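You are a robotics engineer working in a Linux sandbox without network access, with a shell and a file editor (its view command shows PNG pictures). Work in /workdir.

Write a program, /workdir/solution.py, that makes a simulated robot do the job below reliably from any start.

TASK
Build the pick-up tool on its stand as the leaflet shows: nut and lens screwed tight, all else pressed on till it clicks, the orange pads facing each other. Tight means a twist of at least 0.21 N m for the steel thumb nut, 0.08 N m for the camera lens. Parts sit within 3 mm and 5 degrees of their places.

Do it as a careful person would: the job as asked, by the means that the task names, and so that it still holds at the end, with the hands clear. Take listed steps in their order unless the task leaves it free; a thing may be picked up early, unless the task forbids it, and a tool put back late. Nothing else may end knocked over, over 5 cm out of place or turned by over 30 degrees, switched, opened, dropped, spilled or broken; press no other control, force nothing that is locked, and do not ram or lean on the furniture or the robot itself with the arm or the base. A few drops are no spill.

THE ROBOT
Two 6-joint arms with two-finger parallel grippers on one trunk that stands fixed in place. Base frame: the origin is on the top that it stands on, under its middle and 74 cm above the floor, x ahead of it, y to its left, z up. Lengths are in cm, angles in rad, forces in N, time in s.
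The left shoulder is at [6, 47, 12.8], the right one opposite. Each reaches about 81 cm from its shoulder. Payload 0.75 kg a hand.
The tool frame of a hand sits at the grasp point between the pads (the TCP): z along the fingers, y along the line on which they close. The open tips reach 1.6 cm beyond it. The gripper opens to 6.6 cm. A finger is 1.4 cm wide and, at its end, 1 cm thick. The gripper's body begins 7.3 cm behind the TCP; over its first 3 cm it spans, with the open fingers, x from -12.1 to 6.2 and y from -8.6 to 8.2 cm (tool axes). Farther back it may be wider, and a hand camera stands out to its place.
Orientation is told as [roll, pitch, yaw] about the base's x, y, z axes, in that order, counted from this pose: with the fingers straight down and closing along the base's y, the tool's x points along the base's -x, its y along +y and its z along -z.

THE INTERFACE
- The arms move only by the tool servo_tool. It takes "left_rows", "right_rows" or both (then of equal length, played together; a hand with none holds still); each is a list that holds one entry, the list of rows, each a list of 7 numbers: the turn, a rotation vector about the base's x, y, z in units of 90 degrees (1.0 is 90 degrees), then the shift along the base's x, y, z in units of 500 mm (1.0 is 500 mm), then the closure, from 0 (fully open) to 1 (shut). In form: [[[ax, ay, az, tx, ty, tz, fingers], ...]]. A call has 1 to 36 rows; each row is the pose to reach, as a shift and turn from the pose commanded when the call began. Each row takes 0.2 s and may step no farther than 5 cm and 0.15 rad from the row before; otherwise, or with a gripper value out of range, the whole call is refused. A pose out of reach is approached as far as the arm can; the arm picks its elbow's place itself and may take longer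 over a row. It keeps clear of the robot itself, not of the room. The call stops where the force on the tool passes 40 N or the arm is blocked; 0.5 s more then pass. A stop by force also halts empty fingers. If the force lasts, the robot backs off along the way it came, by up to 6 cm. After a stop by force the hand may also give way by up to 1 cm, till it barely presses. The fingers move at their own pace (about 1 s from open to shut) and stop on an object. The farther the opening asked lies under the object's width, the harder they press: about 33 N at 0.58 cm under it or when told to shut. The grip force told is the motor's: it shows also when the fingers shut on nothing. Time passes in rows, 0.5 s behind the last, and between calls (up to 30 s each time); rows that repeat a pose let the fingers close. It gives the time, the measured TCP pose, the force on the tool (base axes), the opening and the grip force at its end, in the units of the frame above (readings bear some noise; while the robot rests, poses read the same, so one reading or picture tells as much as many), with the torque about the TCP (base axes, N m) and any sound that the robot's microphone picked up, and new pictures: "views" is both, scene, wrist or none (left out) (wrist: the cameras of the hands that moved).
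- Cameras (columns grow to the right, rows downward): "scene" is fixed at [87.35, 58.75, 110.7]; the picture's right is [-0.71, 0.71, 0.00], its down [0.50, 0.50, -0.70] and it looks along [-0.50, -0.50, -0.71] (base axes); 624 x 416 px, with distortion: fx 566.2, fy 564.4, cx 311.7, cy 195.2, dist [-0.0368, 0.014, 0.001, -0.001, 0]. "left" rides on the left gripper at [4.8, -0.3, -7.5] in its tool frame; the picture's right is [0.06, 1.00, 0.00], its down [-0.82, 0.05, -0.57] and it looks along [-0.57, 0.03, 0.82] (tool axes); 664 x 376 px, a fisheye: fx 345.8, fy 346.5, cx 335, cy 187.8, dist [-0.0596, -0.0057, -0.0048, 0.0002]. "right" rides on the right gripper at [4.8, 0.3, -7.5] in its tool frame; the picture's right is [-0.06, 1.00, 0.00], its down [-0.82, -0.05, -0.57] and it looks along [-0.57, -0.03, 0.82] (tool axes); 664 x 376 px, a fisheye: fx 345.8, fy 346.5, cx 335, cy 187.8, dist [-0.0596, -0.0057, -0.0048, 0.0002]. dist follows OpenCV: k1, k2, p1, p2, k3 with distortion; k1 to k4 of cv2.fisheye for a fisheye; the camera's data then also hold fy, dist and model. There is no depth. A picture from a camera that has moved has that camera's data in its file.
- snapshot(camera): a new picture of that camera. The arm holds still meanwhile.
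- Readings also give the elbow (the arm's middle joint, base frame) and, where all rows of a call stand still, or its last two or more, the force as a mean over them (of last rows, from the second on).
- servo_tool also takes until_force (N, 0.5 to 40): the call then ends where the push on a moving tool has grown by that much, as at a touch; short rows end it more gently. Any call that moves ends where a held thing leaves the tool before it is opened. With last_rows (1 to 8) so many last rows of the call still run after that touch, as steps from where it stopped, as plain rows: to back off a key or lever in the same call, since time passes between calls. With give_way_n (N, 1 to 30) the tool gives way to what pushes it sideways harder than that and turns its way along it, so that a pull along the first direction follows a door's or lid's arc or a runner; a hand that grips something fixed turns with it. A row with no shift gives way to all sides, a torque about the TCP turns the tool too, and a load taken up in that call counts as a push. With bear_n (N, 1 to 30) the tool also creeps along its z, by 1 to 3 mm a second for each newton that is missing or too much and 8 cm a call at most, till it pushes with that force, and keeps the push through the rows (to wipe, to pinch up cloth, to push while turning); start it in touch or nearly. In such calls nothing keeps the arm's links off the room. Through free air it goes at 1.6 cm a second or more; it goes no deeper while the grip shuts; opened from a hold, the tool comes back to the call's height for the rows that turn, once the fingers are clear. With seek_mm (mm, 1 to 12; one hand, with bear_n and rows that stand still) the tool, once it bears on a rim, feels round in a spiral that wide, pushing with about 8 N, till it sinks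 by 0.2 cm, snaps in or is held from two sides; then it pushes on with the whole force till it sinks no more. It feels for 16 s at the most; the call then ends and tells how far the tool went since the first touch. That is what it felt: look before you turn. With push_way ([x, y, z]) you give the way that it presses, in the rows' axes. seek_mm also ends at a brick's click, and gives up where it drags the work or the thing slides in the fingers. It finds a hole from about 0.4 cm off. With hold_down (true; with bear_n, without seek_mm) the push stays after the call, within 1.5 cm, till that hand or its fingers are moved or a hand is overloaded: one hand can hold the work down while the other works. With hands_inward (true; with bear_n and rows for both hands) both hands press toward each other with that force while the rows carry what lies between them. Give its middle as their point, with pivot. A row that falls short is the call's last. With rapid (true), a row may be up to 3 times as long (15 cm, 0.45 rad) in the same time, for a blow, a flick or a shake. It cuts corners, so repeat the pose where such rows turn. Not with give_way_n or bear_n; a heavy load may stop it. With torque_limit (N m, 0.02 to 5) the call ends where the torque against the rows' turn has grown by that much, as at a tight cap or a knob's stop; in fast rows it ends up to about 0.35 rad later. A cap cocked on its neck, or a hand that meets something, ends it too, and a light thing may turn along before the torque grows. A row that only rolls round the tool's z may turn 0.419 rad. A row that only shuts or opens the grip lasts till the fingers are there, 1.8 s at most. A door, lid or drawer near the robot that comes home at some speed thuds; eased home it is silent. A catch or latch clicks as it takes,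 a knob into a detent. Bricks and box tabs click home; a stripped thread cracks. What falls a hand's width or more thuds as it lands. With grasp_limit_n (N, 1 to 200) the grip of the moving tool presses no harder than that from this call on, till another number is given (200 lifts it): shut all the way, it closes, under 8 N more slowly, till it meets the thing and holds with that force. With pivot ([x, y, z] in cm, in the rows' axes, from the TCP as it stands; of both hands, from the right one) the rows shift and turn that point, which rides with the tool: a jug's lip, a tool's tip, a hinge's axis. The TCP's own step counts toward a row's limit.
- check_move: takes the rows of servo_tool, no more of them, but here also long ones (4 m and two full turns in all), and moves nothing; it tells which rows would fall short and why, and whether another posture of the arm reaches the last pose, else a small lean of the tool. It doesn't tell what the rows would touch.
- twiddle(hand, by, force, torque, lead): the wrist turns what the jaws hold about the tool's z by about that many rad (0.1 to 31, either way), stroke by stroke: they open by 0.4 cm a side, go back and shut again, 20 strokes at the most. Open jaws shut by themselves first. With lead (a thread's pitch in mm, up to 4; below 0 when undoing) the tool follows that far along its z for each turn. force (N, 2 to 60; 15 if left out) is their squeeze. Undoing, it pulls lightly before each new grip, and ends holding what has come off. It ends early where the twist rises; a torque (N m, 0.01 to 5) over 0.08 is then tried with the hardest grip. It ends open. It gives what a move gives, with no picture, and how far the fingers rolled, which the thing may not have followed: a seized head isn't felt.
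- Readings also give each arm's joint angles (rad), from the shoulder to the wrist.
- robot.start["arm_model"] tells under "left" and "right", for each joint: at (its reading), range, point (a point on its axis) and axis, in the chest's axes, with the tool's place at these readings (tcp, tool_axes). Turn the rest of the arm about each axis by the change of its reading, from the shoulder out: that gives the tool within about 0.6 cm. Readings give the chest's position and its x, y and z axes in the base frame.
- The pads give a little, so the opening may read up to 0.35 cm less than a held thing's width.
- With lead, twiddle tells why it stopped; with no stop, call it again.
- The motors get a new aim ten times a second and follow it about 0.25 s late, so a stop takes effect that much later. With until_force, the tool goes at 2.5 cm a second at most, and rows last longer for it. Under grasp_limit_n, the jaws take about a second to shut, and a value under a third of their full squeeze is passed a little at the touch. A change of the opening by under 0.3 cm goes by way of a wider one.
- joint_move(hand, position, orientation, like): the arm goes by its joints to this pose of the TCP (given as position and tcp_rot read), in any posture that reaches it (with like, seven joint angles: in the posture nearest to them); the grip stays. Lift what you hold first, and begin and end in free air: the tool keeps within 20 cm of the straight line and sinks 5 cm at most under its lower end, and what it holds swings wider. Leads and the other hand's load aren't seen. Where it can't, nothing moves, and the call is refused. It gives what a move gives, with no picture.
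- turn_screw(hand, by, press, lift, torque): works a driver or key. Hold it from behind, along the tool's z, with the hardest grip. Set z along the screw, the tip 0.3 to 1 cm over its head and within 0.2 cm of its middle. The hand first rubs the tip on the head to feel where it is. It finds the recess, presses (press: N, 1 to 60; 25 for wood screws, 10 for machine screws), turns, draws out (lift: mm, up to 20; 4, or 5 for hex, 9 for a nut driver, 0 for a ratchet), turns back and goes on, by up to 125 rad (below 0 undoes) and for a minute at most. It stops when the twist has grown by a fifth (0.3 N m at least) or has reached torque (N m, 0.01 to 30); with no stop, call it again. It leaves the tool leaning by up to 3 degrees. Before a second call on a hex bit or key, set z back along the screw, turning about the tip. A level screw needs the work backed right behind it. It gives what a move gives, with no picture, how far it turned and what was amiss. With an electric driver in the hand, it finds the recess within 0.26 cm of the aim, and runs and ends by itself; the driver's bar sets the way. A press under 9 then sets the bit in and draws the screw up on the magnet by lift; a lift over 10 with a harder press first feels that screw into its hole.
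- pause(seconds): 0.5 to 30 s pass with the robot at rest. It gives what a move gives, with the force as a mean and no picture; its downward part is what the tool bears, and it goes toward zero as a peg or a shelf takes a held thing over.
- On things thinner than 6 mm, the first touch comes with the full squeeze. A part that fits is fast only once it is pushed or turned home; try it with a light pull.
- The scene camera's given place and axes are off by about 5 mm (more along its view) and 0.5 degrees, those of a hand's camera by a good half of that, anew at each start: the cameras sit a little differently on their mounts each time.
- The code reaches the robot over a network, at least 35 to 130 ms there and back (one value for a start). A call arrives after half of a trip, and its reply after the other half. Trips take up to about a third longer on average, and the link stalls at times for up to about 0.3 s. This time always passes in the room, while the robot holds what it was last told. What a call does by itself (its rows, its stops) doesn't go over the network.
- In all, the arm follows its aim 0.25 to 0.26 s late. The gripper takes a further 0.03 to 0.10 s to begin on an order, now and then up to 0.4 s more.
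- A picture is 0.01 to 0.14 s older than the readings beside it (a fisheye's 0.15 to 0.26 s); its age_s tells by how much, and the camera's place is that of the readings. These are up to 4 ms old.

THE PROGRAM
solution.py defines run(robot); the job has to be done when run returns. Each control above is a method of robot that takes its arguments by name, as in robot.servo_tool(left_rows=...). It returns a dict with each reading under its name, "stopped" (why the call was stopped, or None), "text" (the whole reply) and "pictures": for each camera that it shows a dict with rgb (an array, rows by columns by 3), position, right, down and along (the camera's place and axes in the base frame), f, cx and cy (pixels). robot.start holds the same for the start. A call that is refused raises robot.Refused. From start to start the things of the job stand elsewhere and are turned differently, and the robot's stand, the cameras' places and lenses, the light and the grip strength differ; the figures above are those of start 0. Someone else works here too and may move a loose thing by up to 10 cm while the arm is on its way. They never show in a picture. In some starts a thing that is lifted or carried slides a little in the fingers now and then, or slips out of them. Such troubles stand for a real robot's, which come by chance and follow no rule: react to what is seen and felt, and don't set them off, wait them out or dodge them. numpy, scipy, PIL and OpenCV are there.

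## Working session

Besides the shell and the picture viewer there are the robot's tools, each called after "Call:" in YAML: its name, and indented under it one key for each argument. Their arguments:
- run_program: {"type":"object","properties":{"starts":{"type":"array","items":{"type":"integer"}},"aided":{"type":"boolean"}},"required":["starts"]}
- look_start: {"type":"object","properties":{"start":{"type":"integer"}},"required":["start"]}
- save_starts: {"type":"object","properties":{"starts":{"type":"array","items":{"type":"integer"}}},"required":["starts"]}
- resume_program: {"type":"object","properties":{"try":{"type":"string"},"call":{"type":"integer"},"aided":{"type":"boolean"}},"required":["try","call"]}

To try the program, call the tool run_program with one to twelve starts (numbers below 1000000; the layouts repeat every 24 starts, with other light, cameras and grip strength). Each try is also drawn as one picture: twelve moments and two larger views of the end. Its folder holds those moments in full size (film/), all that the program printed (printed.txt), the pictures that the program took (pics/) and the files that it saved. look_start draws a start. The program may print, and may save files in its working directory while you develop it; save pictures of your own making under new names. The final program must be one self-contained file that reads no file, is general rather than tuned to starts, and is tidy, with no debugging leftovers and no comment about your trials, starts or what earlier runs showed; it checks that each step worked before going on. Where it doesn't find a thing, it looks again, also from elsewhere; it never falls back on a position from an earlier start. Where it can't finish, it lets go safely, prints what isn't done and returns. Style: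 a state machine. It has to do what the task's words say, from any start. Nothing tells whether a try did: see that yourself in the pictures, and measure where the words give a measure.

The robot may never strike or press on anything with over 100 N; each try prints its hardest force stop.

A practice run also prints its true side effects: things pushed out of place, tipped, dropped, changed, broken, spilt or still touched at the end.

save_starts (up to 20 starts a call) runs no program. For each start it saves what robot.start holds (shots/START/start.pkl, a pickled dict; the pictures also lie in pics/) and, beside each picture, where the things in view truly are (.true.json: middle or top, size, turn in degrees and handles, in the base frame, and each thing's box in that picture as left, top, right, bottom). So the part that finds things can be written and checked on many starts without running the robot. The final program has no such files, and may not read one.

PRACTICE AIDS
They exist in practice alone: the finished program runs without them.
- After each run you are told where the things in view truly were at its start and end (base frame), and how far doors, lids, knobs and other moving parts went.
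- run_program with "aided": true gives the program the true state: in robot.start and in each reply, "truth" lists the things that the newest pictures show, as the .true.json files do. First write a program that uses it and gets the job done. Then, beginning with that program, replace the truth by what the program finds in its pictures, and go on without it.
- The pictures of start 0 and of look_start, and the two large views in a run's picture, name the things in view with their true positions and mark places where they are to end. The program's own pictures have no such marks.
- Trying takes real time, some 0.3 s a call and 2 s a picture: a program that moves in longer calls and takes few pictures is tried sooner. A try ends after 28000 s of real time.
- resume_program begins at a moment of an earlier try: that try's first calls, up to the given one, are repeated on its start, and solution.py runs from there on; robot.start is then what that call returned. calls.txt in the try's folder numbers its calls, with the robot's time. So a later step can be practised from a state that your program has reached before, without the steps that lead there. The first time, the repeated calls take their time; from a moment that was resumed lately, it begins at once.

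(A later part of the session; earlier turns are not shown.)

Call:
run_program:
  starts: [152,161,163,153,148,157,160,162,165,147,151,154]
  aided: true

```text
start 152: the program ran to its end; ended at 1379 s after 945 calls; force stops 0; side effects: none; picture: runs/048_start152/film.png
truly, at the start (base frame, cm): adapter plate middle [5.3, 22.7, 1.2], turned -89.0 degrees; steel thumb nut middle [22.4, 26.2, 1.0], turned -25.0 degrees; red air coupling middle [36.9, -20.9, 1.3], turned 45.0 degrees; blue air coupling middle [18.2, -19.6, 1.3], turned -91.0 degrees; black camera middle [24.8, 4.8, 2.5], turned 176.0 degrees; camera lens middle [25.0, -5.8, 1.8], turned -71.0 degrees; ring light middle [20.6, 15.3, 0.8], turned -97.0 degrees; white diffuser middle [33.0, 27.2, 0.6], turned 137.0 degrees; gripper body middle [-1.2, -18.8, 2.0], turned 155.0 degrees; vacuum block middle [35.9, -1.3, 3.1], turned -48.0 degrees; gripper finger middle [32.6, -32.3, 2.2], turned -179.0 degrees; suction cup middle [30.6, -3.9, 1.0], turned -81.0 degrees; gripper finger middle [28.7, -24.1, 0.7], turned 92.0 degrees; suction cup middle [33.0, -12.0, 1.0], turned -48.0 degrees; leaflet middle [52.5, 0.9, 13.3], turned -88.0 degrees; finger rest middle [22.3, -28.6, 0.7], turned -108.0 degrees
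truly, at the end (base frame, cm): adapter plate middle [12.8, -6.1, 5.5], turned -90.0 degrees; steel thumb nut middle [12.7, -6.0, 7.6], turned 26.0 degrees; red air coupling middle [9.0, -3.5, 6.4], turned -150.0 degrees; blue air coupling middle [9.0, -6.9, 6.4], turned -49.0 degrees; black camera middle [12.7, 0.5, 7.6], turned 1.0 degrees; camera lens middle [12.7, 0.5, 11.3], turned -95.0 degrees; ring light middle [12.8, 0.5, 12.4], turned -143.0 degrees; white diffuser middle [12.8, 0.5, 13.1], turned 55.0 degrees; gripper body middle [11.0, -12.3, 7.1], turned -90.0 degrees; vacuum block middle [16.1, -12.3, 8.2], turned -90.0 degrees; gripper finger middle [11.0, -10.8, 11.3], turned -90.0 degrees; suction cup middle [16.1, -10.7, 11.5], turned 19.0 degrees; gripper finger middle [11.0, -13.7, 11.3], turned 90.0 degrees; suction cup middle [16.1, -13.9, 11.5], turned -38.0 degrees; finger rest middle [22.3, -28.6, 0.7], turned -108.0 degrees
[601 933s] Trouble: the cup does not go in.
[945 1379s] The tool is built.
[945 1379s] END real 2499

start 161: the program ran to its end; ended at 1224 s after 856 calls; force stops 0; side effects: none; picture: runs/048_start161/film.png
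truly, at the start (base frame, cm): adapter plate middle [10.1, 18.6, 1.2], turned -82.0 degrees; steel thumb nut middle [34.1, 3.1, 1.0], turned 39.0 degrees; red air coupling middle [32.2, -8.5, 1.3], turned 122.0 degrees; blue air coupling middle [7.7, -18.9, 1.3], turned -39.0 degrees; black camera middle [21.4, 15.4, 2.5], turned -73.0 degrees; camera lens middle [21.5, 31.5, 1.8], turned -14.0 degrees; ring light middle [30.3, 33.6, 0.8], turned 29.0 degrees; white diffuser middle [30.0, 22.1, 0.6], turned -1.0 degrees; gripper body middle [33.5, -21.9, 2.0], turned 70.0 degrees; vacuum block middle [23.0, -3.7, 3.1], turned -112.0 degrees; gripper finger middle [31.4, -36.5, 2.2], turned 135.0 degrees; suction cup middle [26.1, -17.9, 1.0], turned 57.0 degrees; gripper finger middle [22.6, -27.3, 2.2], turned -151.0 degrees; suction cup middle [17.8, -20.8, 1.0], turned 126.0 degrees; leaflet middle [50.2, -4.6, 13.3], turned -86.0 degrees; finger rest middle [14.2, -31.0, 0.7], turned -90.0 degrees
truly, at the end (base frame, cm): adapter plate middle [12.8, -6.1, 5.5], turned -90.0 degrees; steel thumb nut middle [12.7, -6.0, 7.6], turned -164.0 degrees; red air coupling middle [9.0, -3.5, 6.5], turned 31.0 degrees; blue air coupling middle [8.9, -6.9, 6.5], turned -69.0 degrees; black camera middle [12.7, 0.5, 7.6], turned -90.0 degrees; camera lens middle [12.7, 0.5, 11.3], turned -56.0 degrees; ring light middle [12.7, 0.5, 12.4], turned 30.0 degrees; white diffuser middle [12.7, 0.5, 13.0], turned 58.0 degrees; gripper body middle [11.0, -12.3, 7.1], turned 90.0 degrees; vacuum block middle [16.1, -12.3, 8.2], turned -90.0 degrees; gripper finger middle [11.0, -13.7, 11.3], turned 90.0 degrees; suction cup middle [16.1, -10.7, 11.5], turned 141.0 degrees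; gripper finger middle [11.0, -10.8, 11.3], turned -90.0 degrees; suction cup middle [16.1, -13.9, 11.5], turned 43.0 degrees; finger rest middle [14.2, -31.0, 0.7], turned -90.0 degrees; leaflet middle [50.2, -4.6, 13.3], turned -86.0 degrees
[372 564s] Trouble: the camera is not where it was.
[856 1224s] The tool is built.
[856 1224s] END real 2129

start 163: the program ran to its end; ended at 1910 s after 1641 calls; force stops 2, the hardest at 40 N; side effects: none; picture: runs/048_start163/film.png
truly, at the start (base frame, cm): adapter plate middle [11.5, 30.8, 1.2], turned -84.0 degrees; steel thumb nut middle [-3.9, 13.8, 1.0], turned -82.0 degrees; red air coupling middle [22.0, -3.2, 1.3], turned -66.0 degrees; blue air coupling middle [20.9, -24.2, 1.3], turned -135.0 degrees; black camera middle [25.7, 37.4, 2.5], turned -12.0 degrees; camera lens middle [29.7, 0.6, 1.8], turned -56.0 degrees; ring light middle [43.2, 28.3, 0.8], turned 68.0 degrees; white diffuser middle [28.7, 21.6, 0.6], turned 167.0 degrees; gripper body middle [5.7, -15.3, 2.0], turned 117.0 degrees; vacuum block middle [24.8, 9.5, 3.1], turned 79.0 degrees; gripper finger middle [4.1, 7.9, 2.2], turned -1.0 degrees; suction cup middle [5.0, -33.9, 1.0], turned -133.0 degrees; gripper finger middle [6.1, -23.4, 2.2], turned -67.0 degrees; suction cup middle [5.0, -28.0, 1.0], turned 126.0 degrees; leaflet middle [47.3, 1.4, 13.3], turned -94.0 degrees; finger rest middle [14.2, -21.0, 0.7], turned -90.0 degrees
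truly, at the end (base frame, cm): adapter plate middle [12.6, 3.9, 5.5], turned -90.0 degrees; steel thumb nut middle [12.7, 4.0, 7.6], turned 127.0 degrees; red air coupling middle [8.8, 6.5, 6.4], turned -34.0 degrees; blue air coupling middle [8.8, 3.1, 6.4], turned -45.0 degrees; black camera middle [12.6, 10.5, 7.6], turned -91.0 degrees; camera lens middle [12.6, 10.5, 11.3], turned 58.0 degrees; ring light middle [12.6, 10.5, 12.4], turned 142.0 degrees; white diffuser middle [12.6, 10.5, 13.0], turned -58.0 degrees; gripper body middle [10.9, -2.3, 7.1], turned -90.0 degrees; vacuum block middle [16.0, -2.2, 8.2], turned 90.0 degrees; gripper finger middle [10.9, -3.7, 11.3], turned 89.0 degrees; suction cup middle [16.0, -3.8, 11.5], turned -13.0 degrees; gripper finger middle [10.9, -0.8, 11.3], turned -90.0 degrees; suction cup middle [16.0, -0.6, 11.5], turned 102.0 degrees; finger rest middle [14.2, -21.0, 0.7], turned -90.0 degrees; leaflet middle [47.3, 1.4, 13.3], turned -94.0 degrees
[174 260s] Trouble: the plate has shifted too far in the hand.
[763 1146s] Trouble: the gripper body does not go in.
[1040 1432s] Trouble: it found no way there; nothing moved.
[1102 1469s] Trouble: the hand did not get down to the cup.
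[1641 1910s] The tool is built.
[1641 1910s] END real 3292

start 153: the program ran to its end; ended at 1400 s after 1037 calls; force stops 0; side effects: none; picture: runs/048_start153/film.png
truly, at the start (base frame, cm): adapter plate middle [4.8, 24.6, 1.2], turned -94.0 degrees; steel thumb nut middle [30.1, 0.1, 1.0], turned -54.0 degrees; red air coupling middle [11.3, -22.2, 1.3], turned -84.0 degrees; blue air coupling middle [34.1, -5.2, 1.3], turned 2.0 degrees; black camera middle [22.1, 32.2, 2.5], turned -96.0 degrees; camera lens middle [18.0, 23.8, 1.8], turned 103.0 degrees; ring light middle [33.6, 18.6, 0.8], turned 42.0 degrees; white diffuser middle [22.0, 4.8, 0.6], turned 103.0 degrees; gripper body middle [30.4, -13.5, 2.0], turned 149.0 degrees; vacuum block middle [31.1, -27.5, 3.1], turned -63.0 degrees; gripper finger middle [7.6, -22.3, 2.2], turned -41.0 degrees; suction cup middle [23.1, -9.6, 1.0], turned -59.0 degrees; gripper finger middle [18.6, -22.4, 2.2], turned -86.0 degrees; suction cup middle [7.6, -36.2, 1.0], turned -94.0 degrees; leaflet middle [50.8, -6.5, 13.3], turned -85.0 degrees; finger rest middle [14.2, -31.0, 0.7], turned -90.0 degrees
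truly, at the end (base frame, cm): adapter plate middle [12.8, -6.1, 5.5], turned -90.0 degrees; steel thumb nut middle [12.7, -6.0, 7.6], turned 149.0 degrees; red air coupling middle [8.9, -3.5, 6.4], turned 34.0 degrees; blue air coupling middle [9.0, -6.9, 6.4], turned -163.0 degrees; black camera middle [12.7, 0.5, 7.6], turned 1.0 degrees; camera lens middle [12.7, 0.5, 11.3], turned -78.0 degrees; ring light middle [12.7, 0.6, 12.4], turned 102.0 degrees; white diffuser middle [12.7, 0.6, 13.0], turned 76.0 degrees; gripper body middle [11.0, -12.3, 7.1], turned -90.0 degrees; vacuum block middle [16.1, -12.2, 8.2], turned 90.0 degrees; gripper finger middle [11.0, -10.8, 11.3], turned -90.0 degrees; suction cup middle [16.1, -10.6, 11.5], turned 136.0 degrees; gripper finger middle [11.0, -13.7, 11.3], turned 90.0 degrees; suction cup middle [16.1, -13.8, 11.5], turned 160.0 degrees; finger rest middle [14.2, -31.0, 0.7], turned -90.0 degrees; leaflet middle [50.8, -6.5, 13.3], turned -85.0 degrees
[1037 1400s] The tool is built.
[1037 1400s] END real 2421

start 148: the program ran to its end; ended at 1320 s after 1041 calls; force stops 0; side effects: none; picture: runs/048_start148/film.png
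truly, at the start (base frame, cm): adapter plate middle [6.1, 30.1, 1.2], turned -84.0 degrees; steel thumb nut middle [9.1, 9.0, 1.0], turned 170.0 degrees; red air coupling middle [33.6, 6.4, 1.3], turned -66.0 degrees; blue air coupling middle [4.8, 10.0, 1.3], turned 150.0 degrees; black camera middle [20.1, 30.1, 2.5], turned -83.0 degrees; camera lens middle [24.3, -3.7, 1.8], turned -122.0 degrees; ring light middle [27.6, 19.8, 0.8], turned 68.0 degrees; white diffuser middle [34.6, -14.6, 0.6], turned 7.0 degrees; gripper body middle [26.4, -17.2, 2.0], turned 67.0 degrees; vacuum block middle [22.8, 6.1, 3.1], turned 129.0 degrees; suction cup middle [26.2, -33.1, 1.0], turned 150.0 degrees; gripper finger middle [20.4, -41.6, 2.2], turned 149.0 degrees; suction cup middle [8.0, -21.1, 1.0], turned 151.0 degrees; leaflet middle [51.5, -11.3, 13.3], turned -87.0 degrees; finger rest middle [14.2, -31.0, 0.7], turned -90.0 degrees
truly, at the end (base frame, cm): adapter plate middle [12.8, -6.1, 5.5], turned -90.0 degrees; steel thumb nut middle [12.7, -6.0, 7.6], turned 118.0 degrees; red air coupling middle [9.0, -3.5, 6.4], turned 25.0 degrees; blue air coupling middle [9.0, -6.9, 6.4], turned 105.0 degrees; black camera middle [12.8, 0.5, 7.6], turned 90.0 degrees; camera lens middle [12.8, 0.5, 11.3], turned -120.0 degrees; ring light middle [12.8, 0.5, 12.3], turned 105.0 degrees; white diffuser middle [12.8, 0.5, 13.0], turned -174.0 degrees; gripper body middle [11.0, -12.3, 7.1], turned 90.0 degrees; vacuum block middle [16.1, -12.3, 8.2], turned 90.0 degrees; gripper finger middle [11.0, -13.7, 11.3], turned 90.0 degrees; suction cup middle [16.1, -10.7, 11.5], turned 158.0 degrees; gripper finger middle [11.0, -10.8, 11.3], turned -91.0 degrees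; suction cup middle [16.1, -13.9, 11.5], turned 104.0 degrees; finger rest middle [14.2, -31.0, 0.7], turned -90.0 degrees; leaflet middle [51.5, -11.3, 13.3], turned -87.0 degrees
[831 1031s] Trouble: the finger does not go in.
[851 1054s] Trouble: the finger does not go in.
[1041 1320s] The tool is built.
[1041 1320s] END real 2371

start 157: the program ran to its end; ended at 377 s after 335 calls; force stops 0; side effects: none; picture: runs/048_start157/film.png
truly, at the start (base frame, cm): adapter plate middle [26.9, -19.2, 1.2], turned 84.0 degrees; steel thumb nut middle [-1.6, 8.3, 1.0], turned 48.0 degrees; red air coupling middle [27.6, 16.0, 1.3], turned -167.0 degrees; blue air coupling middle [27.9, 10.7, 1.3], turned -73.0 degrees; black camera middle [14.6, -19.5, 2.5], turned -111.0 degrees; camera lens middle [10.6, -33.1, 1.8], turned -30.0 degrees; ring light middle [9.3, -11.0, 0.8], turned 162.0 degrees; white diffuser middle [5.2, -22.7, 0.6], turned -77.0 degrees; gripper body middle [8.1, 5.6, 2.0], turned -136.0 degrees; vacuum block middle [9.1, 19.8, 3.1], turned -70.0 degrees; gripper finger middle [18.3, 31.6, 2.7], turned 156.0 degrees; suction cup middle [0.8, 27.5, 1.0], turned -76.0 degrees; gripper finger middle [8.6, 28.5, 2.2], turned 62.0 degrees; suction cup middle [29.4, 25.7, 1.0], turned -58.0 degrees; finger rest middle [16.7, 30.0, 0.7], turned 90.0 degrees
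truly, at the end (base frame, cm): adapter plate middle [17.4, 5.9, 5.5], turned 90.0 degrees; steel thumb nut middle [-8.9, 3.7, 1.0], turned 47.0 degrees; red air coupling middle [27.6, 16.0, 1.3], turned -167.0 degrees; blue air coupling middle [27.9, 10.7, 1.3], turned -73.0 degrees; black camera middle [14.6, -19.5, 2.5], turned -111.0 degrees; camera lens middle [10.6, -33.1, 1.8], turned -30.0 degrees; ring light middle [9.3, -11.0, 0.8], turned 162.0 degrees; white diffuser middle [5.2, -22.7, 0.6], turned -77.0 degrees; gripper body middle [22.2, 21.8, 2.0], turned -120.0 degrees; vacuum block middle [9.1, 19.8, 3.1], turned -70.0 degrees; gripper finger middle [18.3, 31.6, 2.7], turned 156.0 degrees; suction cup middle [0.8, 27.5, 1.0], turned -76.0 degrees; gripper finger middle [8.6, 28.5, 2.2], turned 62.0 degrees; suction cup middle [29.4, 25.7, 1.0], turned -58.0 degrees; leaflet middle [-22.0, 14.8, 13.3], turned 87.0 degrees; finger rest middle [16.7, 30.0, 0.7], turned 90.0 degrees
[208 334s] Trouble: the nut is not where it was.
[223 345s] Trouble: the left hand has no way there.
[231 345s] Trouble: the left hand has no way there.
[239 345s] Trouble: the left hand has no way there.
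[247 345s] Trouble: the left hand has no way there.
[255 345s] Trouble: the left hand has no way there.
[263 345s] Trouble: the left hand has no way there.
[271 345s] Trouble: the left hand has no way there.
[279 345s] Trouble: the left hand has no way there.
[287 345s] Trouble: the left hand has no way there.
[295 345s] Trouble: the left hand has no way there.
[303 345s] Trouble: the left hand has no way there.
[311 345s] Trouble: the left hand has no way there.
[319 345s] Trouble: the left hand has no way there.
[327 345s] Trouble: the left hand has no way there.
[335 345s] Trouble: the left hand has no way there.
[335 345s] Trouble: the left hand has no way there.
[335 345s] Trouble: the left hand has no way there.
[335 345s] Trouble: the left hand has no way there.
[335 345s] Trouble: the left hand has no way there.
[335 345s] Not mounted: nut, blue coupling, red coupling, vacuum block, gripper body, camera, lens, cup, cup, finger, finger, ring light, diffuser
[335 345s] END real 1226

start 160: the program ran to its end; ended at 1587 s after 1189 calls; force stops 1, the hardest at 40 N; side effects: none; picture: runs/048_start160/film.png
truly, at the start (base frame, cm): adapter plate middle [5.6, 18.9, 1.2], turned -100.0 degrees; steel thumb nut middle [26.3, -18.4, 1.0], turned -1.0 degrees; red air coupling middle [31.0, -21.6, 1.3], turned 80.0 degrees; blue air coupling middle [25.9, 18.4, 1.3], turned 86.0 degrees; black camera middle [38.5, 16.4, 2.5], turned 51.0 degrees; camera lens middle [27.5, 29.3, 1.8], turned 101.0 degrees; ring light middle [35.8, 28.1, 0.8], turned 146.0 degrees; white diffuser middle [29.2, -0.1, 0.6], turned 26.0 degrees; gripper body middle [24.0, -9.5, 2.0], turned 67.0 degrees; vacuum block middle [27.9, -42.1, 3.1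], turned -106.0 degrees; gripper finger middle [23.3, -25.1, 2.2], turned 65.0 degrees; suction cup middle [4.0, -32.3, 1.0], turned -176.0 degrees; gripper finger middle [0.3, -13.9, 2.2], turned -29.0 degrees; suction cup middle [9.3, -19.9, 1.0], turned -26.0 degrees; leaflet middle [51.5, -12.9, 13.3], turned -88.0 degrees; finger rest middle [14.2, -31.0, 0.7], turned -90.0 degrees
truly, at the end (base frame, cm): adapter plate middle [12.8, -6.0, 5.5], turned -90.0 degrees; steel thumb nut middle [12.7, -6.0, 7.6], turned 39.0 degrees; red air coupling middle [8.9, -3.4, 6.4], turned 142.0 degrees; blue air coupling middle [9.0, -6.8, 6.4], turned 71.0 degrees; black camera middle [12.8, 0.6, 7.6], turned -180.0 degrees; camera lens middle [12.8, 0.6, 11.3], turned 101.0 degrees; ring light middle [12.8, 0.6, 12.4], turned 129.0 degrees; white diffuser middle [12.8, 0.6, 13.0], turned -3.0 degrees; gripper body middle [11.0, -12.1, 7.2], turned 91.0 degrees; vacuum block middle [16.1, -12.1, 8.2], turned 91.0 degrees; gripper finger middle [10.9, -10.7, 11.4], turned -87.0 degrees; suction cup middle [16.1, -10.5, 11.5], turned -11.0 degrees; gripper finger middle [11.0, -13.6, 11.4], turned 91.0 degrees; suction cup middle [16.1, -13.7, 11.5], turned 141.0 degrees; finger rest middle [14.2, -31.0, 0.7], turned -90.0 degrees; leaflet middle [51.5, -12.9, 13.3], turned -88.0 degrees
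[556 794s] Trouble: the cup is not where it was.
[1189 1587s] Not all the mounted parts are clicked in.
[1189 1587s] END real 2621

start 162: the program ran to its end; ended at 1355 s after 938 calls; force stops 0; side effects: none; picture: runs/048_start162/film.png
truly, at the start (base frame, cm): adapter plate middle [7.1, 23.9, 1.2], turned -114.0 degrees; steel thumb nut middle [21.9, -7.5, 1.0], turned -13.0 degrees; red air coupling middle [18.4, 13.7, 1.3], turned 102.0 degrees; blue air coupling middle [5.3, -16.1, 1.3], turned -13.0 degrees; black camera middle [25.5, 19.7, 2.5], turned 66.0 degrees; camera lens middle [26.7, 7.7, 1.8], turned 79.0 degrees; ring light middle [39.7, 23.2, 0.8], turned -52.0 degrees; white diffuser middle [31.3, -2.9, 0.6], turned -105.0 degrees; gripper body middle [24.1, -21.1, 2.0], turned -126.0 degrees; vacuum block middle [0.5, -11.2, 3.1], turned -145.0 degrees; gripper finger middle [19.5, 7.6, 2.2], turned 31.0 degrees; suction cup middle [2.1, -33.3, 1.0], turned -90.0 degrees; gripper finger middle [36.3, -41.8, 2.2], turned -60.0 degrees; suction cup middle [33.6, -21.2, 1.0], turned -122.0 degrees; leaflet middle [49.4, -16.7, 13.3], turned -86.0 degrees; finger rest middle [14.2, -31.0, 0.7], turned -90.0 degrees
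truly, at the end (base frame, cm): adapter plate middle [12.7, -6.0, 5.5], turned -90.0 degrees; steel thumb nut middle [12.7, -6.0, 7.6], turned 148.0 degrees; red air coupling middle [8.9, -3.4, 6.4], turned -63.0 degrees; blue air coupling middle [8.9, -6.8, 6.4], turned -14.0 degrees; black camera middle [12.7, 0.6, 7.6], turned 90.0 degrees; camera lens middle [12.7, 0.6, 11.3], turned -174.0 degrees; ring light middle [12.7, 0.6, 12.4], turned -38.0 degrees; white diffuser middle [12.7, 0.6, 13.0], turned 106.0 degrees; gripper body middle [10.9, -12.2, 7.1], turned -90.0 degrees; vacuum block middle [16.0, -12.2, 8.2], turned 90.0 degrees; gripper finger middle [10.9, -13.7, 11.3], turned 89.0 degrees; suction cup middle [16.0, -13.8, 11.5], turned -119.0 degrees; gripper finger middle [10.9, -10.8, 11.3], turned -91.0 degrees; suction cup middle [16.0, -10.6, 11.5], turned -107.0 degrees; finger rest middle [14.2, -31.0, 0.7], turned -90.0 degrees; leaflet middle [49.4, -16.7, 13.3], turned -86.0 degrees
[112 209s] Trouble: the nut is not where it was.
[649 1013s] Trouble: the hand did not get down to the cup.
[938 1355s] The tool is built.
[938 1355s] END real 2378

start 165: the program ran to its end; ended at 1167 s after 835 calls; force stops 0; side effects: none; picture: runs/048_start165/film.png
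truly, at the start (base frame, cm): adapter plate middle [8.9, 22.9, 1.2], turned 89.0 degrees; steel thumb nut middle [34.3, 27.7, 1.0], turned -69.0 degrees; red air coupling middle [27.5, 3.4, 1.3], turned -86.0 degrees; blue air coupling middle [13.2, -14.5, 1.3], turned 169.0 degrees; black camera middle [20.3, 30.2, 2.5], turned -15.0 degrees; camera lens middle [24.6, 22.0, 1.8], turned -2.0 degrees; ring light middle [20.0, 43.5, 0.8], turned -60.0 degrees; white diffuser middle [36.8, 10.0, 0.6], turned 85.0 degrees; gripper body middle [30.9, -4.4, 2.0], turned 132.0 degrees; vacuum block middle [24.6, -12.6, 3.1], turned -95.0 degrees; gripper finger middle [20.6, 12.5, 2.2], turned 17.0 degrees; suction cup middle [22.2, -32.5, 1.0], turned -82.0 degrees; gripper finger middle [30.3, -12.8, 2.2], turned -46.0 degrees; suction cup middle [27.0, -18.1, 1.0], turned -64.0 degrees; leaflet middle [53.2, -7.3, 13.3], turned -89.0 degrees; finger rest middle [14.2, -26.0, 0.7], turned -90.0 degrees
truly, at the end (base frame, cm): adapter plate middle [12.8, -1.1, 5.5], turned -90.0 degrees; steel thumb nut middle [12.7, -1.0, 7.6], turned 16.0 degrees; red air coupling middle [9.0, 1.5, 6.4], turned -67.0 degrees; blue air coupling middle [9.0, -1.9, 6.4], turned -132.0 degrees; black camera middle [12.8, 5.5, 7.6], turned 89.0 degrees; camera lens middle [12.8, 5.5, 11.3], turned 42.0 degrees; ring light middle [12.8, 5.5, 12.4], turned -45.0 degrees; white diffuser middle [12.8, 5.6, 13.0], turned -134.0 degrees; gripper body middle [11.0, -7.3, 7.1], turned -90.0 degrees; vacuum block middle [16.1, -7.3, 8.2], turned -90.0 degrees; gripper finger middle [11.0, -5.8, 11.3], turned -90.0 degrees; suction cup middle [16.1, -8.9, 11.5], turned -35.0 degrees; gripper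 finger middle [11.0, -8.7, 11.3], turned 90.0 degrees; suction cup middle [16.1, -5.7, 11.5], turned 46.0 degrees; finger rest middle [14.2, -26.0, 0.7], turned -90.0 degrees; leaflet middle [53.2, -7.3, 13.3], turned -89.0 degrees
[835 1167s] The tool is built.
[835 1167s] END real 2019

start 147: the program ran to its end; ended at 1486 s after 1128 calls; force stops 0; side effects: none; picture: runs/048_start147/film.png
truly, at the start (base frame, cm): adapter plate middle [6.2, 23.6, 1.2], turned 68.0 degrees; steel thumb nut middle [20.3, -0.4, 1.0], turned -3.0 degrees; red air coupling middle [34.3, 5.3, 1.3], turned -73.0 degrees; blue air coupling middle [19.4, 9.7, 1.3], turned -164.0 degrees; black camera middle [43.3, 18.3, 2.5], turned 78.0 degrees; camera lens middle [26.9, -3.4, 1.8], turned -145.0 degrees; ring light middle [23.7, 21.7, 0.8], turned -25.0 degrees; white diffuser middle [24.0, 35.8, 0.6], turned -18.0 degrees; gripper body middle [19.7, -41.9, 2.0], turned -137.0 degrees; vacuum block middle [25.0, 4.4, 3.1], turned 162.0 degrees; suction cup middle [23.0, -17.5, 1.0], turned 101.0 degrees; gripper finger middle [32.8, -5.7, 2.2], turned -134.0 degrees; suction cup middle [9.6, -22.6, 1.0], turned 159.0 degrees; finger rest middle [14.7, -28.7, 0.7], turned -86.0 degrees; leaflet middle [50.3, -7.6, 13.3], turned -93.0 degrees
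truly, at the end (base frame, cm): adapter plate middle [12.8, -6.0, 5.5], turned -90.0 degrees; steel thumb nut middle [12.7, -6.0, 7.6], turned -30.0 degrees; red air coupling middle [8.9, -3.5, 6.4], turned 171.0 degrees; blue air coupling middle [9.0, -6.8, 6.4], turned -162.0 degrees; black camera middle [12.7, 0.6, 7.6], turned -89.0 degrees; camera lens middle [12.7, 0.6, 11.3], turned -145.0 degrees; ring light middle [12.7, 0.6, 12.4], turned -39.0 degrees; white diffuser middle [12.7, 0.6, 13.0], turned -14.0 degrees; gripper body middle [11.0, -12.2, 7.1], turned -90.0 degrees; vacuum block middle [16.1, -12.2, 8.2], turned -90.0 degrees; gripper finger middle [11.0, -13.7, 11.3], turned 90.0 degrees; suction cup middle [16.1, -13.8, 11.5], turned -30.0 degrees; gripper finger middle [11.0, -10.8, 11.3], turned -92.0 degrees; suction cup middle [16.1, -10.6, 11.5], turned -79.0 degrees; finger rest middle [14.7, -28.7, 0.7], turned -86.0 degrees; leaflet middle [50.3, -7.6, 13.3], turned -93.0 degrees
[395 610s] Trouble: the hand did not get down to the vacuum block.
[1128 1486s] The tool is built.
[1128 1486s] END real 2596

start 151: the program ran to its end; ended at 1463 s after 1112 calls; force stops 0; side effects: none; picture: runs/048_start151/film.png
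truly, at the start (base frame, cm): adapter plate middle [5.8, 18.6, 1.2], turned -74.0 degrees; steel thumb nut middle [29.0, -3.4, 1.0], turned 24.0 degrees; red air coupling middle [34.5, -11.6, 1.3], turned 107.0 degrees; blue air coupling middle [7.9, -35.0, 1.3], turned 56.0 degrees; black camera middle [17.8, 22.7, 2.5], turned 120.0 degrees; camera lens middle [29.5, 29.4, 1.8], turned -58.0 degrees; ring light middle [32.1, 20.8, 0.8], turned 113.0 degrees; white diffuser middle [22.5, 8.9, 0.6], turned -116.0 degrees; gripper body middle [36.7, -35.0, 2.0], turned -120.0 degrees; vacuum block middle [27.5, -13.2, 3.1], turned 117.0 degrees; gripper finger middle [24.5, -5.2, 2.2], turned -140.0 degrees; suction cup middle [0.1, -11.7, 1.0], turned -93.0 degrees; gripper finger middle [38.3, -27.6, 2.2], turned -127.0 degrees; suction cup middle [28.7, -24.1, 1.0], turned -44.0 degrees; leaflet middle [51.9, -11.3, 13.3], turned -90.0 degrees; finger rest middle [14.2, -31.0, 0.7], turned -90.0 degrees
truly, at the end (base frame, cm): adapter plate middle [12.8, -6.1, 5.5], turned -90.0 degrees; steel thumb nut middle [12.7, -6.0, 7.6], turned -35.0 degrees; red air coupling middle [9.0, -3.5, 6.4], turned -27.0 degrees; blue air coupling middle [9.0, -6.9, 6.4], turned -36.0 degrees; black camera middle [12.7, 0.5, 7.6], turned 91.0 degrees; camera lens middle [12.7, 0.5, 11.3], turned -58.0 degrees; ring light middle [12.7, 0.5, 12.4], turned 140.0 degrees; white diffuser middle [12.7, 0.5, 13.0], turned 170.0 degrees; gripper body middle [11.0, -12.3, 7.1], turned 90.0 degrees; vacuum block middle [16.1, -12.2, 8.2], turned 90.0 degrees; gripper finger middle [11.0, -10.8, 11.3], turned -90.0 degrees; suction cup middle [16.1, -10.6, 11.5], turned 14.0 degrees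; gripper finger middle [11.0, -13.7, 11.3], turned 90.0 degrees; suction cup middle [16.1, -13.8, 11.5], turned 105.0 degrees; finger rest middle [14.2, -31.0, 0.7], turned -90.0 degrees; leaflet middle [51.9, -11.3, 13.3], turned -90.0 degrees
[308 478s] Trouble: the blue coupling has shifted too far in the hand.
[351 515s] Trouble: the right arm stopped on its way.
[761 989s] Trouble: the cup does not go in.
[1112 1463s] The tool is built.
[1112 1463s] END real 2479

start 154: the program ran to its end; ended at 1911 s after 1560 calls; force stops 0; side effects: none; picture: runs/048_start154/film.png
truly, at the start (base frame, cm): adapter plate middle [5.8, 24.0, 1.2], turned -70.0 degrees; steel thumb nut middle [28.4, 21.1, 1.0], turned -168.0 degrees; red air coupling middle [35.6, 22.8, 1.3], turned 96.0 degrees; blue air coupling middle [20.6, 5.6, 1.3], turned -129.0 degrees; black camera middle [21.2, 25.8, 2.5], turned -128.0 degrees; camera lens middle [30.1, -11.1, 1.8], turned -76.0 degrees; ring light middle [22.8, -1.5, 0.8], turned -118.0 degrees; white diffuser middle [30.3, 11.7, 0.6], turned 128.0 degrees; gripper body middle [32.0, -4.2, 2.0], turned 16.0 degrees; vacuum block middle [23.3, -22.4, 3.1], turned -123.0 degrees; gripper finger middle [35.8, 0.3, 2.2], turned -77.0 degrees; suction cup middle [32.2, -17.4, 1.0], turned -174.0 degrees; gripper finger middle [16.6, -9.2, 2.2], turned 92.0 degrees; suction cup middle [-0.6, -29.0, 1.0], turned 176.0 degrees; leaflet middle [50.4, -2.5, 13.3], turned -90.0 degrees; finger rest middle [14.2, -21.0, 0.7], turned -90.0 degrees
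truly, at the end (base frame, cm): adapter plate middle [12.7, 4.1, 5.5], turned -90.0 degrees; steel thumb nut middle [12.7, 4.0, 7.6], turned -37.0 degrees; red air coupling middle [8.9, 6.7, 6.4], turned -83.0 degrees; blue air coupling middle [8.9, 3.3, 6.5], turned -92.0 degrees; black camera middle [12.7, 10.7, 7.6], turned -1.0 degrees; camera lens middle [12.7, 10.7, 11.3], turned -162.0 degrees; ring light middle [12.7, 10.7, 12.4], turned -132.0 degrees; white diffuser middle [12.7, 10.6, 13.0], turned 143.0 degrees; gripper body middle [10.9, -2.1, 7.1], turned -91.0 degrees; vacuum block middle [16.0, -2.2, 8.2], turned -90.0 degrees; gripper finger middle [10.9, -0.7, 11.3], turned -92.0 degrees; suction cup middle [16.0, -0.6, 11.5], turned 127.0 degrees; gripper finger middle [10.8, -3.6, 11.3], turned 89.0 degrees; suction cup middle [15.9, -3.8, 11.5], turned -27.0 degrees; finger rest middle [14.2, -21.0, 0.7], turned -90.0 degrees
[341 520s] Trouble: the blue coupling does not go in.
[516 714s] Trouble: the blue coupling does not go in.
[630 847s] Trouble: the blue coupling does not go in.
[635 853s] Trouble: the blue coupling has shifted too far in the hand.
[966 1215s] Trouble: the lens slipped out of the left hand.
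[1226 1531s] Trouble: the hand did not get down to the cup.
[1560 1911s] The tool is built.
[1560 1911s] END real 3148
```

```bash
cd /workdir
cat src/b_models.py; grep -v " see " runs/048_start157/log.txt | cut -c1-220 | head -70
```

```text
TABLE_COLOUR = np.array([110.0, 140.0, 170.0])
COLOURS = {  # side, top
    "alu": ((90, 91, 92), (172, 173, 176)),
    "grey": ((70, 72, 75), (119, 122, 123)),
    "steel": ((70, 84, 98), (178, 180, 180)),
    "matt steel": ((72, 77, 82), (178, 178, 174)),
    "stand": ((45, 53, 63), (75, 85, 100)),
    "black": ((28, 33, 38), (52, 55, 57)),
    "white": ((140, 148, 153), (215, 223, 234)),
    "red": ((115, 38, 41), (175, 68, 66)),
    "blue": ((33, 65, 135), (66, 108, 192)),
    "green": ((35, 90, 52), (70, 153, 92)),
    "orange": ((165, 85, 40), (190, 118, 66)),
    "brass": ((80, 78, 45), (168, 142, 68)),
    "yellow": ((138, 133, 36), (175, 170, 75)),
    "glass": ((62, 67, 110), (62, 67, 110)),
    "slate": ((58, 73, 93), (128, 136, 148)),
    "socket": ((33, 34, 35), (68, 70, 71)),
    "hole": ((50, 50, 53), (50, 50, 53)),
}
MATERIALS = list(COLOURS)
FACE_COLOURS = np.array(list(COLOURS.values()), float)


def blend(colours, light):
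    return colours[:, 0] + light[:, None] * (colours[:, 1] - colours[:, 0])


def both(make):
    return make(-1) + make(1)


def coupling(colour):
    return disc("steel", 1.39, 0, 1.44) + disc(colour, 1.39, 1.44, 2.5) + disc("hole", 0.56, 2.5, 2.51)


def nipple(colour, x):
    return disc(colour, 1.76, 0.8, 0.82, x, -3.8) + disc("brass", 0.6, 0.8, 1.7, x, -3.8)


STAND_TOP = 4.3
MODELS = {
    "stand": (box("stand", 16.3, 9.0, 0, 0.8) + disc("stand", 4.7, 0.8, 3.45) + disc("steel", 6.2, 3.45, STAND_TOP)
              + disc("steel", 0.6, STAND_TOP, 7.96) + disc("steel", 0.44, STAND_TOP, 5.55, 0, 2.6)
              + box("yellow", 7.0, 1.25, 0.8, 0.81, 0, -3.6)
              + both(lambda s: box("stand", 0.95, 7.95, 0.8, STAND_TOP, 7.2 * s)
                     + box("stand", 2.0, 1.8, 0, 0.35, 9.15 * s))),
    "plate": (box("alu", 19, 9.6, 0, 0.8) + disc("alu", 3.8, 0.8, 2.4) + disc("hole", 0.66, 2.4, 2.41)
              + disc("hole", 0.6, 0.8, 0.81, 0, 2.6) + nipple("red", -2.6) + nipple("blue", 0.8)
              + rim("alu", 4.7, 4.7, 0.3, 0.8, 1.4, -6.6) + rim("alu", 5.9, 3.3, 0.3, 0.8, 1.4, 6.2, -1.8)
              + rim("alu", 5.7, 2.5, 0.3, 0.8, 1.4, 6.2, 3.3)),
    "nut": disc("matt steel", 1.6, 0, 0.7) + disc("matt steel", 2.75, 0.7, 1.9) + disc("hole", 0.64, 1.9, 1.91),
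    "blue coupling": coupling("blue"),
    "red coupling": coupling("red"),
    "vacuum block": (box("brass", 5, 1.8, 0, 2.33)
                     + both(lambda s: disc("steel", 1.0, 2.33, 5.39, 1.6 * s) + disc("steel", 0.44, 5.39, 6.1, 1.6 * s))),
    "gripper body": (box("slate", 5.2, 2.6, 0, 4.0)
                     + both(lambda s: rim("socket", 1.64, 2.04, 0.28, 4.0, 4.8, 1.6 * s)
                            + box("black", 3.8, 0.02, 2.2, 2.8, 0, 1.3 * s))),
    "camera": (box("black", 4, 4, 0, 4.42) + disc("steel", 3.42, 4.42, 5.0, bore=2.58)
               + both(lambda s: box("yellow", 2.65, 0.02, 1.94, 3.17, 0, 2 * s)
                      + box("yellow", 0.02, 2.65, 1.94, 3.17, 2 * s))),
    "lens": (disc("black", 2.5, 0, 0.83) + disc("black", 3.87, 0.83, 2.09) + disc("black", 3.35, 2.09, 3.3)
             + disc("black", 3.35, 3.3, 3.6, bore=2.84) + disc("glass", 2.84, 3.3, 3.31)),
    "cup": disc("green", 1.34, 0, 1.14) + disc("green", 1.52, 1.14, 1.71) + disc("green", 1.82, 1.71, 1.9),
    "finger": box("steel", 0.98, 1.38, 0, 4.4) + box("orange", 0.31, 1.38, 2.87, 4.4, 0.645),
    "ring light": (disc("black", 5.78, 0, 0.94, bore=3.5) + disc("black", 5.1, 0.94, 1.6, bore=3.5)
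                   + disc("yellow", 4.65, 1.6, 1.61, bore=3.96)),
    "diffuser": disc("white", 5.77, 0, 0.75, bore=5.3) + disc("white", 5.77, 0.75, 1.1, bore=3.15),
    "rest": box("grey", 9, 4, 0, 0.45) + both(lambda s: rim("grey", 1.8, 2.25, 0.3, 0.45, 1.4, 2.15 * s)),
    "pole": disc("alu", 11.5, 0, 4.5) + disc("black", 9.5, 4.5, 12) + disc("slate", 6, 12, 90),
    "arm base": disc("black", 20, 0, 1.5) + disc("black", 14, 1.5, 17),
}
SHAPES = {kind: Shape(pieces) for kind, pieces in MODELS.items()}
[28 69s] SURVEY missing ['nut', 'gripper body', 'lens', 'finger']
[28 69s]  hints nut1.28(-2,8,-0.0,t0) fing1.24(18,32,0.4,t0) grip1.23(8,6,-0.1,t0) lens1.15(11,-33,-0.1,t2) fing1.05(-13,-6,0.5,t84) lens0.97(-8,-42,1.0,t50)
[45 126s]  inspected>1.07 nut1.34(-2,8,-0.1,t0) nut1.26(-2,8,2.1,t180)
[53 135s]  inspected>1.07 fing1.24(18,32,0.4,t0)
[65 160s]  inspected>1.07 grip1.26(8,6,-0.3,t1)
[75 174s]  inspected>1.07 lens1.20(11,-33,-0.1,t3)
[89 181s] == state74 real 700s gripper body [8. 6.] l c10.9 w2.62 44/12>60/12 MOVE to [21.98 21.99  0.03] up1.0 (22s)
[92 190s]  merit gripper body 1.26
[95 194s]  merit gripper body 1.22
[112 220s]  sink False  10.8/20 8.8/4 7.7/2 5.8/6 3.6/7 3.4/6 3.2/5 3.1/3 3.2/4 3.2/4 xy [-0.2 -0.4]
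[118 227s]  hints grip1.32(22,22,-0.3,t0)
[126 236s]  inspected>1.07 grip1.28(22,22,-0.3,t0) grip0.98(23,24,2.0,t91)
[142 248s] == state125 real 803s plate [ 27. -19.] r c8.3 w3.80 -156/0>-150/0 (24s)
[152 266s]  merit plate 1.31
[155 270s]  merit plate 1.03
[173 292s]  sink True  18.3/77 16.8/54 14.3/24 12.5/1 10.5/2 6.9/12 5.7/7 3.2/4 2.3/8 -1.2/9 xy [0.4 0.7]
[175 299s]  sink True  1.0/8 -0.0/10 xy [ 1.  -0.2]
[176 299s]  inserted None [-0.5 -1.   1.1 -0.1  0.2 -0. ] grip 20.0
[179 303s] CHECK plate SEARCH sup0.68 [-0.7 -0.8  0.4  0.1 -0.2 -0.1] true [17.4, 5.9] z4.3 yaw90.0 tilt0
[204 315s] == state178 real 921s nut [-2.  8.] l c24.1 w2.76 101/24>90/24 MOVE to [24.02 30.    0.01] up1.0 (34s)
[208 334s]  merit nut 0.0
[208 334s] Trouble: the nut is not where it was.
[213 340s]  hints nut1.32(-9,4,-0.1,t0)
[223 345s] Trouble: the left hand has no way there.
[231 345s] Trouble: the left hand has no way there.
[239 345s] Trouble: the left hand has no way there.
[247 345s] Trouble: the left hand has no way there.
[255 345s] Trouble: the left hand has no way there.
[263 345s] Trouble: the left hand has no way there.
[271 345s] Trouble: the left hand has no way there.
[279 345s] Trouble: the left hand has no way there.
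[287 345s] Trouble: the left hand has no way there.
[295 345s] Trouble: the left hand has no way there.
[303 345s] Trouble: the left hand has no way there.
[311 345s] Trouble: the left hand has no way there.
[319 345s] Trouble: the left hand has no way there.
[327 345s] Trouble: the left hand has no way there.
[335 345s] Trouble: the left hand has no way there.
[335 345s] Trouble: the left hand has no way there.
[335 345s] Trouble: the left hand has no way there.
[335 345s] Trouble: the left hand has no way there.
[335 345s] Trouble: the left hand has no way there.
[335 345s] Not mounted: nut, blue coupling, red coupling, vacuum block, gripper body, camera, lens, cup, cup, finger, finger, ring light, diffuser
[335 345s] END real 1226
```

```bash
cd /workdir; grep -v " see " runs/048_start160/log.txt | cut -c1-200 | grep -v "stroke\|merit\| sink True" | sed -n '30,130p'
```

```text
[380 556s]  inserted None [ 0.4  0.4 -0.3 -0.4 -0.7 -0.1] grip 25.6
[383 560s] CHECK gripper body SEARCH sup0.53 [ 0.2 -0.   0.1 -0.2  0.4 -0.2] true [11.0, -12.2] z5.1 yaw90.0 tilt0
[389 566s] == state382 real 1073s camera [39. 16.] l c7.4 w4.02 -129/0>-0/0 (6s)
[416 606s]   ! snap 
[416 606s]  inserted None [-0.8 -0.4 -1.1  0.2 -0.1  0. ] grip 25.3
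[419 610s] CHECK camera SEARCH sup0.58 [-0.5 -0.1 -0.8  0.6 -0.1 -0.2] true [12.7, 0.6] z5.1 yaw180.0 tilt0
[423 610s] == state418 real 1142s lens [28. 29.] l c6.3 w3.87 -0/-0>-0/0 (2s)
[452 647s]  inserted None [-0.6 -0.3  2.5  1.2  0.8 -0.1] grip 4.8
[455 652s] CHECK lens TIGHTEN sup0.47 [-0.5 -0.   3.7  0.4 -0.2 -0.1] true [12.7, 0.6] z9.8 yaw101.0 tilt0
[457 656s]  range [-2.8   1.11] at -1.39
[466 669s]   ! pop 
[493 714s]   ! snap 
[501 728s]   !  stopped in row 10 (left hand): the torque grew by the amount asked
[502 728s]   ! pop 
[510 742s]   !  stopped in row 8 (left hand): the torque grew by the amount asked
[519 753s]   !  stopped in row 3 (left hand): the torque grew by the amount asked
[523 757s] CHECK lens SEARCH sup0.50 [-0.2 -0.3  0.7  0.2  0.3 -0. ] true [12.7, 0.7] z9.5 yaw100.0 tilt0
[523 757s] == state522 real 1354s RESEAT (0s)
[525 757s] RESEAT 6 camera [13.  1.] l c2.5 w4.02 -0/-0>-0/-0
[533 774s]   ! snap 
[535 778s]  reseated True
[553 784s] == state535 real 1403s cup [  4. -32.] r c17.3 w1.82 103/0>-179/-0 (19s)
[556 794s] Trouble: the cup is not where it was.
[561 801s]  hints cup1.34(-0,-28,-0.1,t0)
[569 809s]  inspected>1.07 cup1.36(-0,-28,-0.1,t0) cup1.07(-0,-28,2.0,t179)
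[620 809s] == state568 real 1459s cup [ -0. -28.] r c18.0 w1.80 14/12>-164/12 (23s)
[649 856s]  inserted None [  0.4  -0.    0.2 -11.4  -2.7  -0.4] grip 4.1
[652 860s] CHECK cup PRESS sup0.64 [-0.1  0.  -0.7 -0.2  0.  -0.4] true [16.1, -10.5] z10.6 yaw-12.0 tilt0
[658 869s]   ! snap 
[662 874s] CHECK cup SEARCH sup0.59 [-0.1  0.  -0.7 -0.   0.  -0.4] true [16.1, -10.5] z10.5 yaw-11.0 tilt0
[666 874s] == state661 real 1544s cup [ 10. -20.] r c10.8 w1.81 -122/24>46/24 (4s)
[669 880s]  reset_aim
[697 918s]  inserted None [-0.   0.4 -1.9 -3.5 -3.7 -0.5] grip 4.6
[700 922s] CHECK cup PRESS sup0.67 [-0.1 -0.4 -0.5 -0.1 -0.1 -0.5] true [16.1, -13.7] z10.6 yaw141.0 tilt0
[706 930s]   ! snap 
[710 936s] CHECK cup SEARCH sup0.75 [ 0.  -0.3 -2.9  0.  -0.3 -0.5] true [16.1, -13.7] z10.5 yaw141.0 tilt0
[744 944s] == state709 real 1644s finger [  0. -14.] r c16.2 w1.38 -28/0>90/0 (17s)
[769 986s]   ! snap 
[769 986s]  inserted None [ 0.1  0.2 -0.3 -0.7  0.   0. ] grip 4.5
[772 990s] CHECK finger SEARCH sup0.74 [-0.1  0.3 -0.2 -0.   0.3  0.2] true [11.0, -13.6] z9.1 yaw90.0 tilt0
[776 990s] == state771 real 1713s finger [ 23. -25.] r c6.9 w1.38 -115/0>90/0 (2s)
[805 1039s]  inserted None [-0.2 -0.4 -0.3  1.9 -0.4 -0.2] grip 3.8
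[808 1044s] CHECK finger PRESS sup0.68 [-0.  -0.4 -0.7 -0.2 -0.2  0. ] true [11.0, -10.7] z9.1 yaw-91.0 tilt0
[818 1057s]  sink False  16.3/5 13.3/7 11.4/2 6.9/4 6.4/9 6.4/8 6.3/8 6.4/9 6.4/9 xy [-0.   0.9]
[819 1059s]   ! pop 
[822 1062s] CHECK finger PRESS sup0.78 [-0.1 -0.4 -0.9 -0.2 -0.2 -0.1] true [11.0, -10.7] z9.1 yaw-91.0 tilt0
[830 1076s]   ! snap 
[834 1082s] CHECK finger SEARCH sup0.75 [ 0.  -0.3 -0.4 -0.1 -0.5  0.1] true [11.0, -10.7] z9.1 yaw-91.0 tilt0
[834 1082s] == state833 real 1840s RESEAT (0s)
[836 1082s] RESEAT 6 gripper body [ 11. -12.] r c6.6 w5.20 0/-0>0/-0
[852 1112s]  reseated False
[852 1112s] == state852 real 1883s RESEAT (0s)
[854 1112s] RESEAT 9 gripper body [ 11. -12.] r c6.5 w5.20 0/-0>0/-0
[871 1134s]  sink False  3.5/0 3.5/0 2.5/2 1.7/2 1.2/3 1.2/3 1.1/4 1.0/4 1.0/4 1.0/4 xy [ 0.3 -0.3]
[873 1139s]  reseated False
[873 1139s] == state873 real 1924s RESEAT (0s)
[875 1139s] RESEAT 14 gripper body [ 11. -12.] r c6.5 w5.20 0/-0>0/-0
[889 1162s]  reseated False
[889 1162s] == state889 real 1957s RESEAT (0s)
[891 1162s] RESEAT 6 finger [ 11. -11.] r c1.9 w1.40 90/-0>90/-0
[899 1179s]   ! pop 
[905 1187s]  reseated False
[905 1187s] == state905 real 1991s RESEAT (0s)
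[907 1187s] RESEAT 200 gripper body [ 11. -12.] r c6.5 w5.20 0/-0>0/-0
[923 1213s]  sink False  3.5/0 3.5/1 3.5/1 3.5/1 3.4/1 3.4/1 3.4/1 3.4/1 3.3/1 xy [0.1 0. ]
[930 1221s]   !  stopped in row 3 (right hand): the force on the tool passed its limit at 40 N (the readings are from after the stop)
[931 1222s]  press 18  7.3/1 7.3/1 7.3/1 7.1/1 5.3/2 5.1/3 5.0/3 5.0/2 5.0/3 xy [ 0.1 -0.3]
[933 1227s]  reseated False
[933 1227s] == state933 real 2051s RESEAT (0s)
[935 1227s] RESEAT 9 finger [ 11. -10.] r c1.8 w1.39 91/-0>91/-0
[943 1243s]   ! snap 
[945 1246s]  reseated True
[945 1246s] == state945 real 2077s RESEAT (0s)
[947 1246s] RESEAT 9 finger [ 11. -10.] r c1.8 w1.38 91/-0>91/-0
[955 1262s]   ! pop 
[964 1273s]  reseated False
[964 1273s] == state964 real 2120s RESEAT (0s)
[966 1273s] RESEAT 6 gripper body [ 11. -12.] r c6.5 w5.20 0/-0>0/-0
[981 1301s]  reseated False
[981 1301s] == state981 real 2158s RESEAT (0s)
[983 1301s] RESEAT 14 finger [ 11. -11.] r c1.8 w1.38 92/-0>92/-0
[991 1319s]   ! snap 
[993 1322s]  reseated True
[993 1322s] == state993 real 2188s RESEAT (0s)
[995 1322s] RESEAT 14 finger [ 11. -10.] r c1.8 w1.38 92/-0>92/-0
[1011 1344s]  sink False  3.5/0 3.5/0 3.5/0 3.4/0 3.4/1 3.2/1 3.1/1 3.1/1 3.1/1 xy [ 0.1 -0. ]
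[1013 1348s]  reseated False
[1013 1348s] == state1013 real 2237s RESEAT (0s)
[1015 1348s] RESEAT 9 gripper body [ 11. -12.] r c6.4 w5.20 0/-0>0/-0
[1029 1374s]  reseated False
[1029 1374s] == state1029 real 2276s RESEAT (0s)
[1031 1374s] RESEAT 6 finger [ 11. -14.] r c1.8 w1.38 89/0>89/0
[1039 1392s]   ! pop 
[1046 1401s]  reseated False
[1046 1401s] == state1046 real 2317s RESEAT (0s)
[1048 1401s] RESEAT 200 finger [ 11. -11.] r c1.8 w1.39 93/-0>93/-0
[1063 1425s]   ! pop 
[1064 1426s]  sink False  3.5/0 3.5/0 3.5/0 3.5/0 3.5/0 3.5/1 3.5/1 3.4/2 3.4/3 xy [-0.   0.3]
[1072 1435s]  press 18  7.4/3 7.6/4 7.5/5 7.4/5 5.7/4 5.4/6 5.2/5 5.2/5 5.3/7 xy [0.1 0.7]
[1074 1439s]  reseated False
[1074 1439s] == state1074 real 2379s RESEAT (0s)
```

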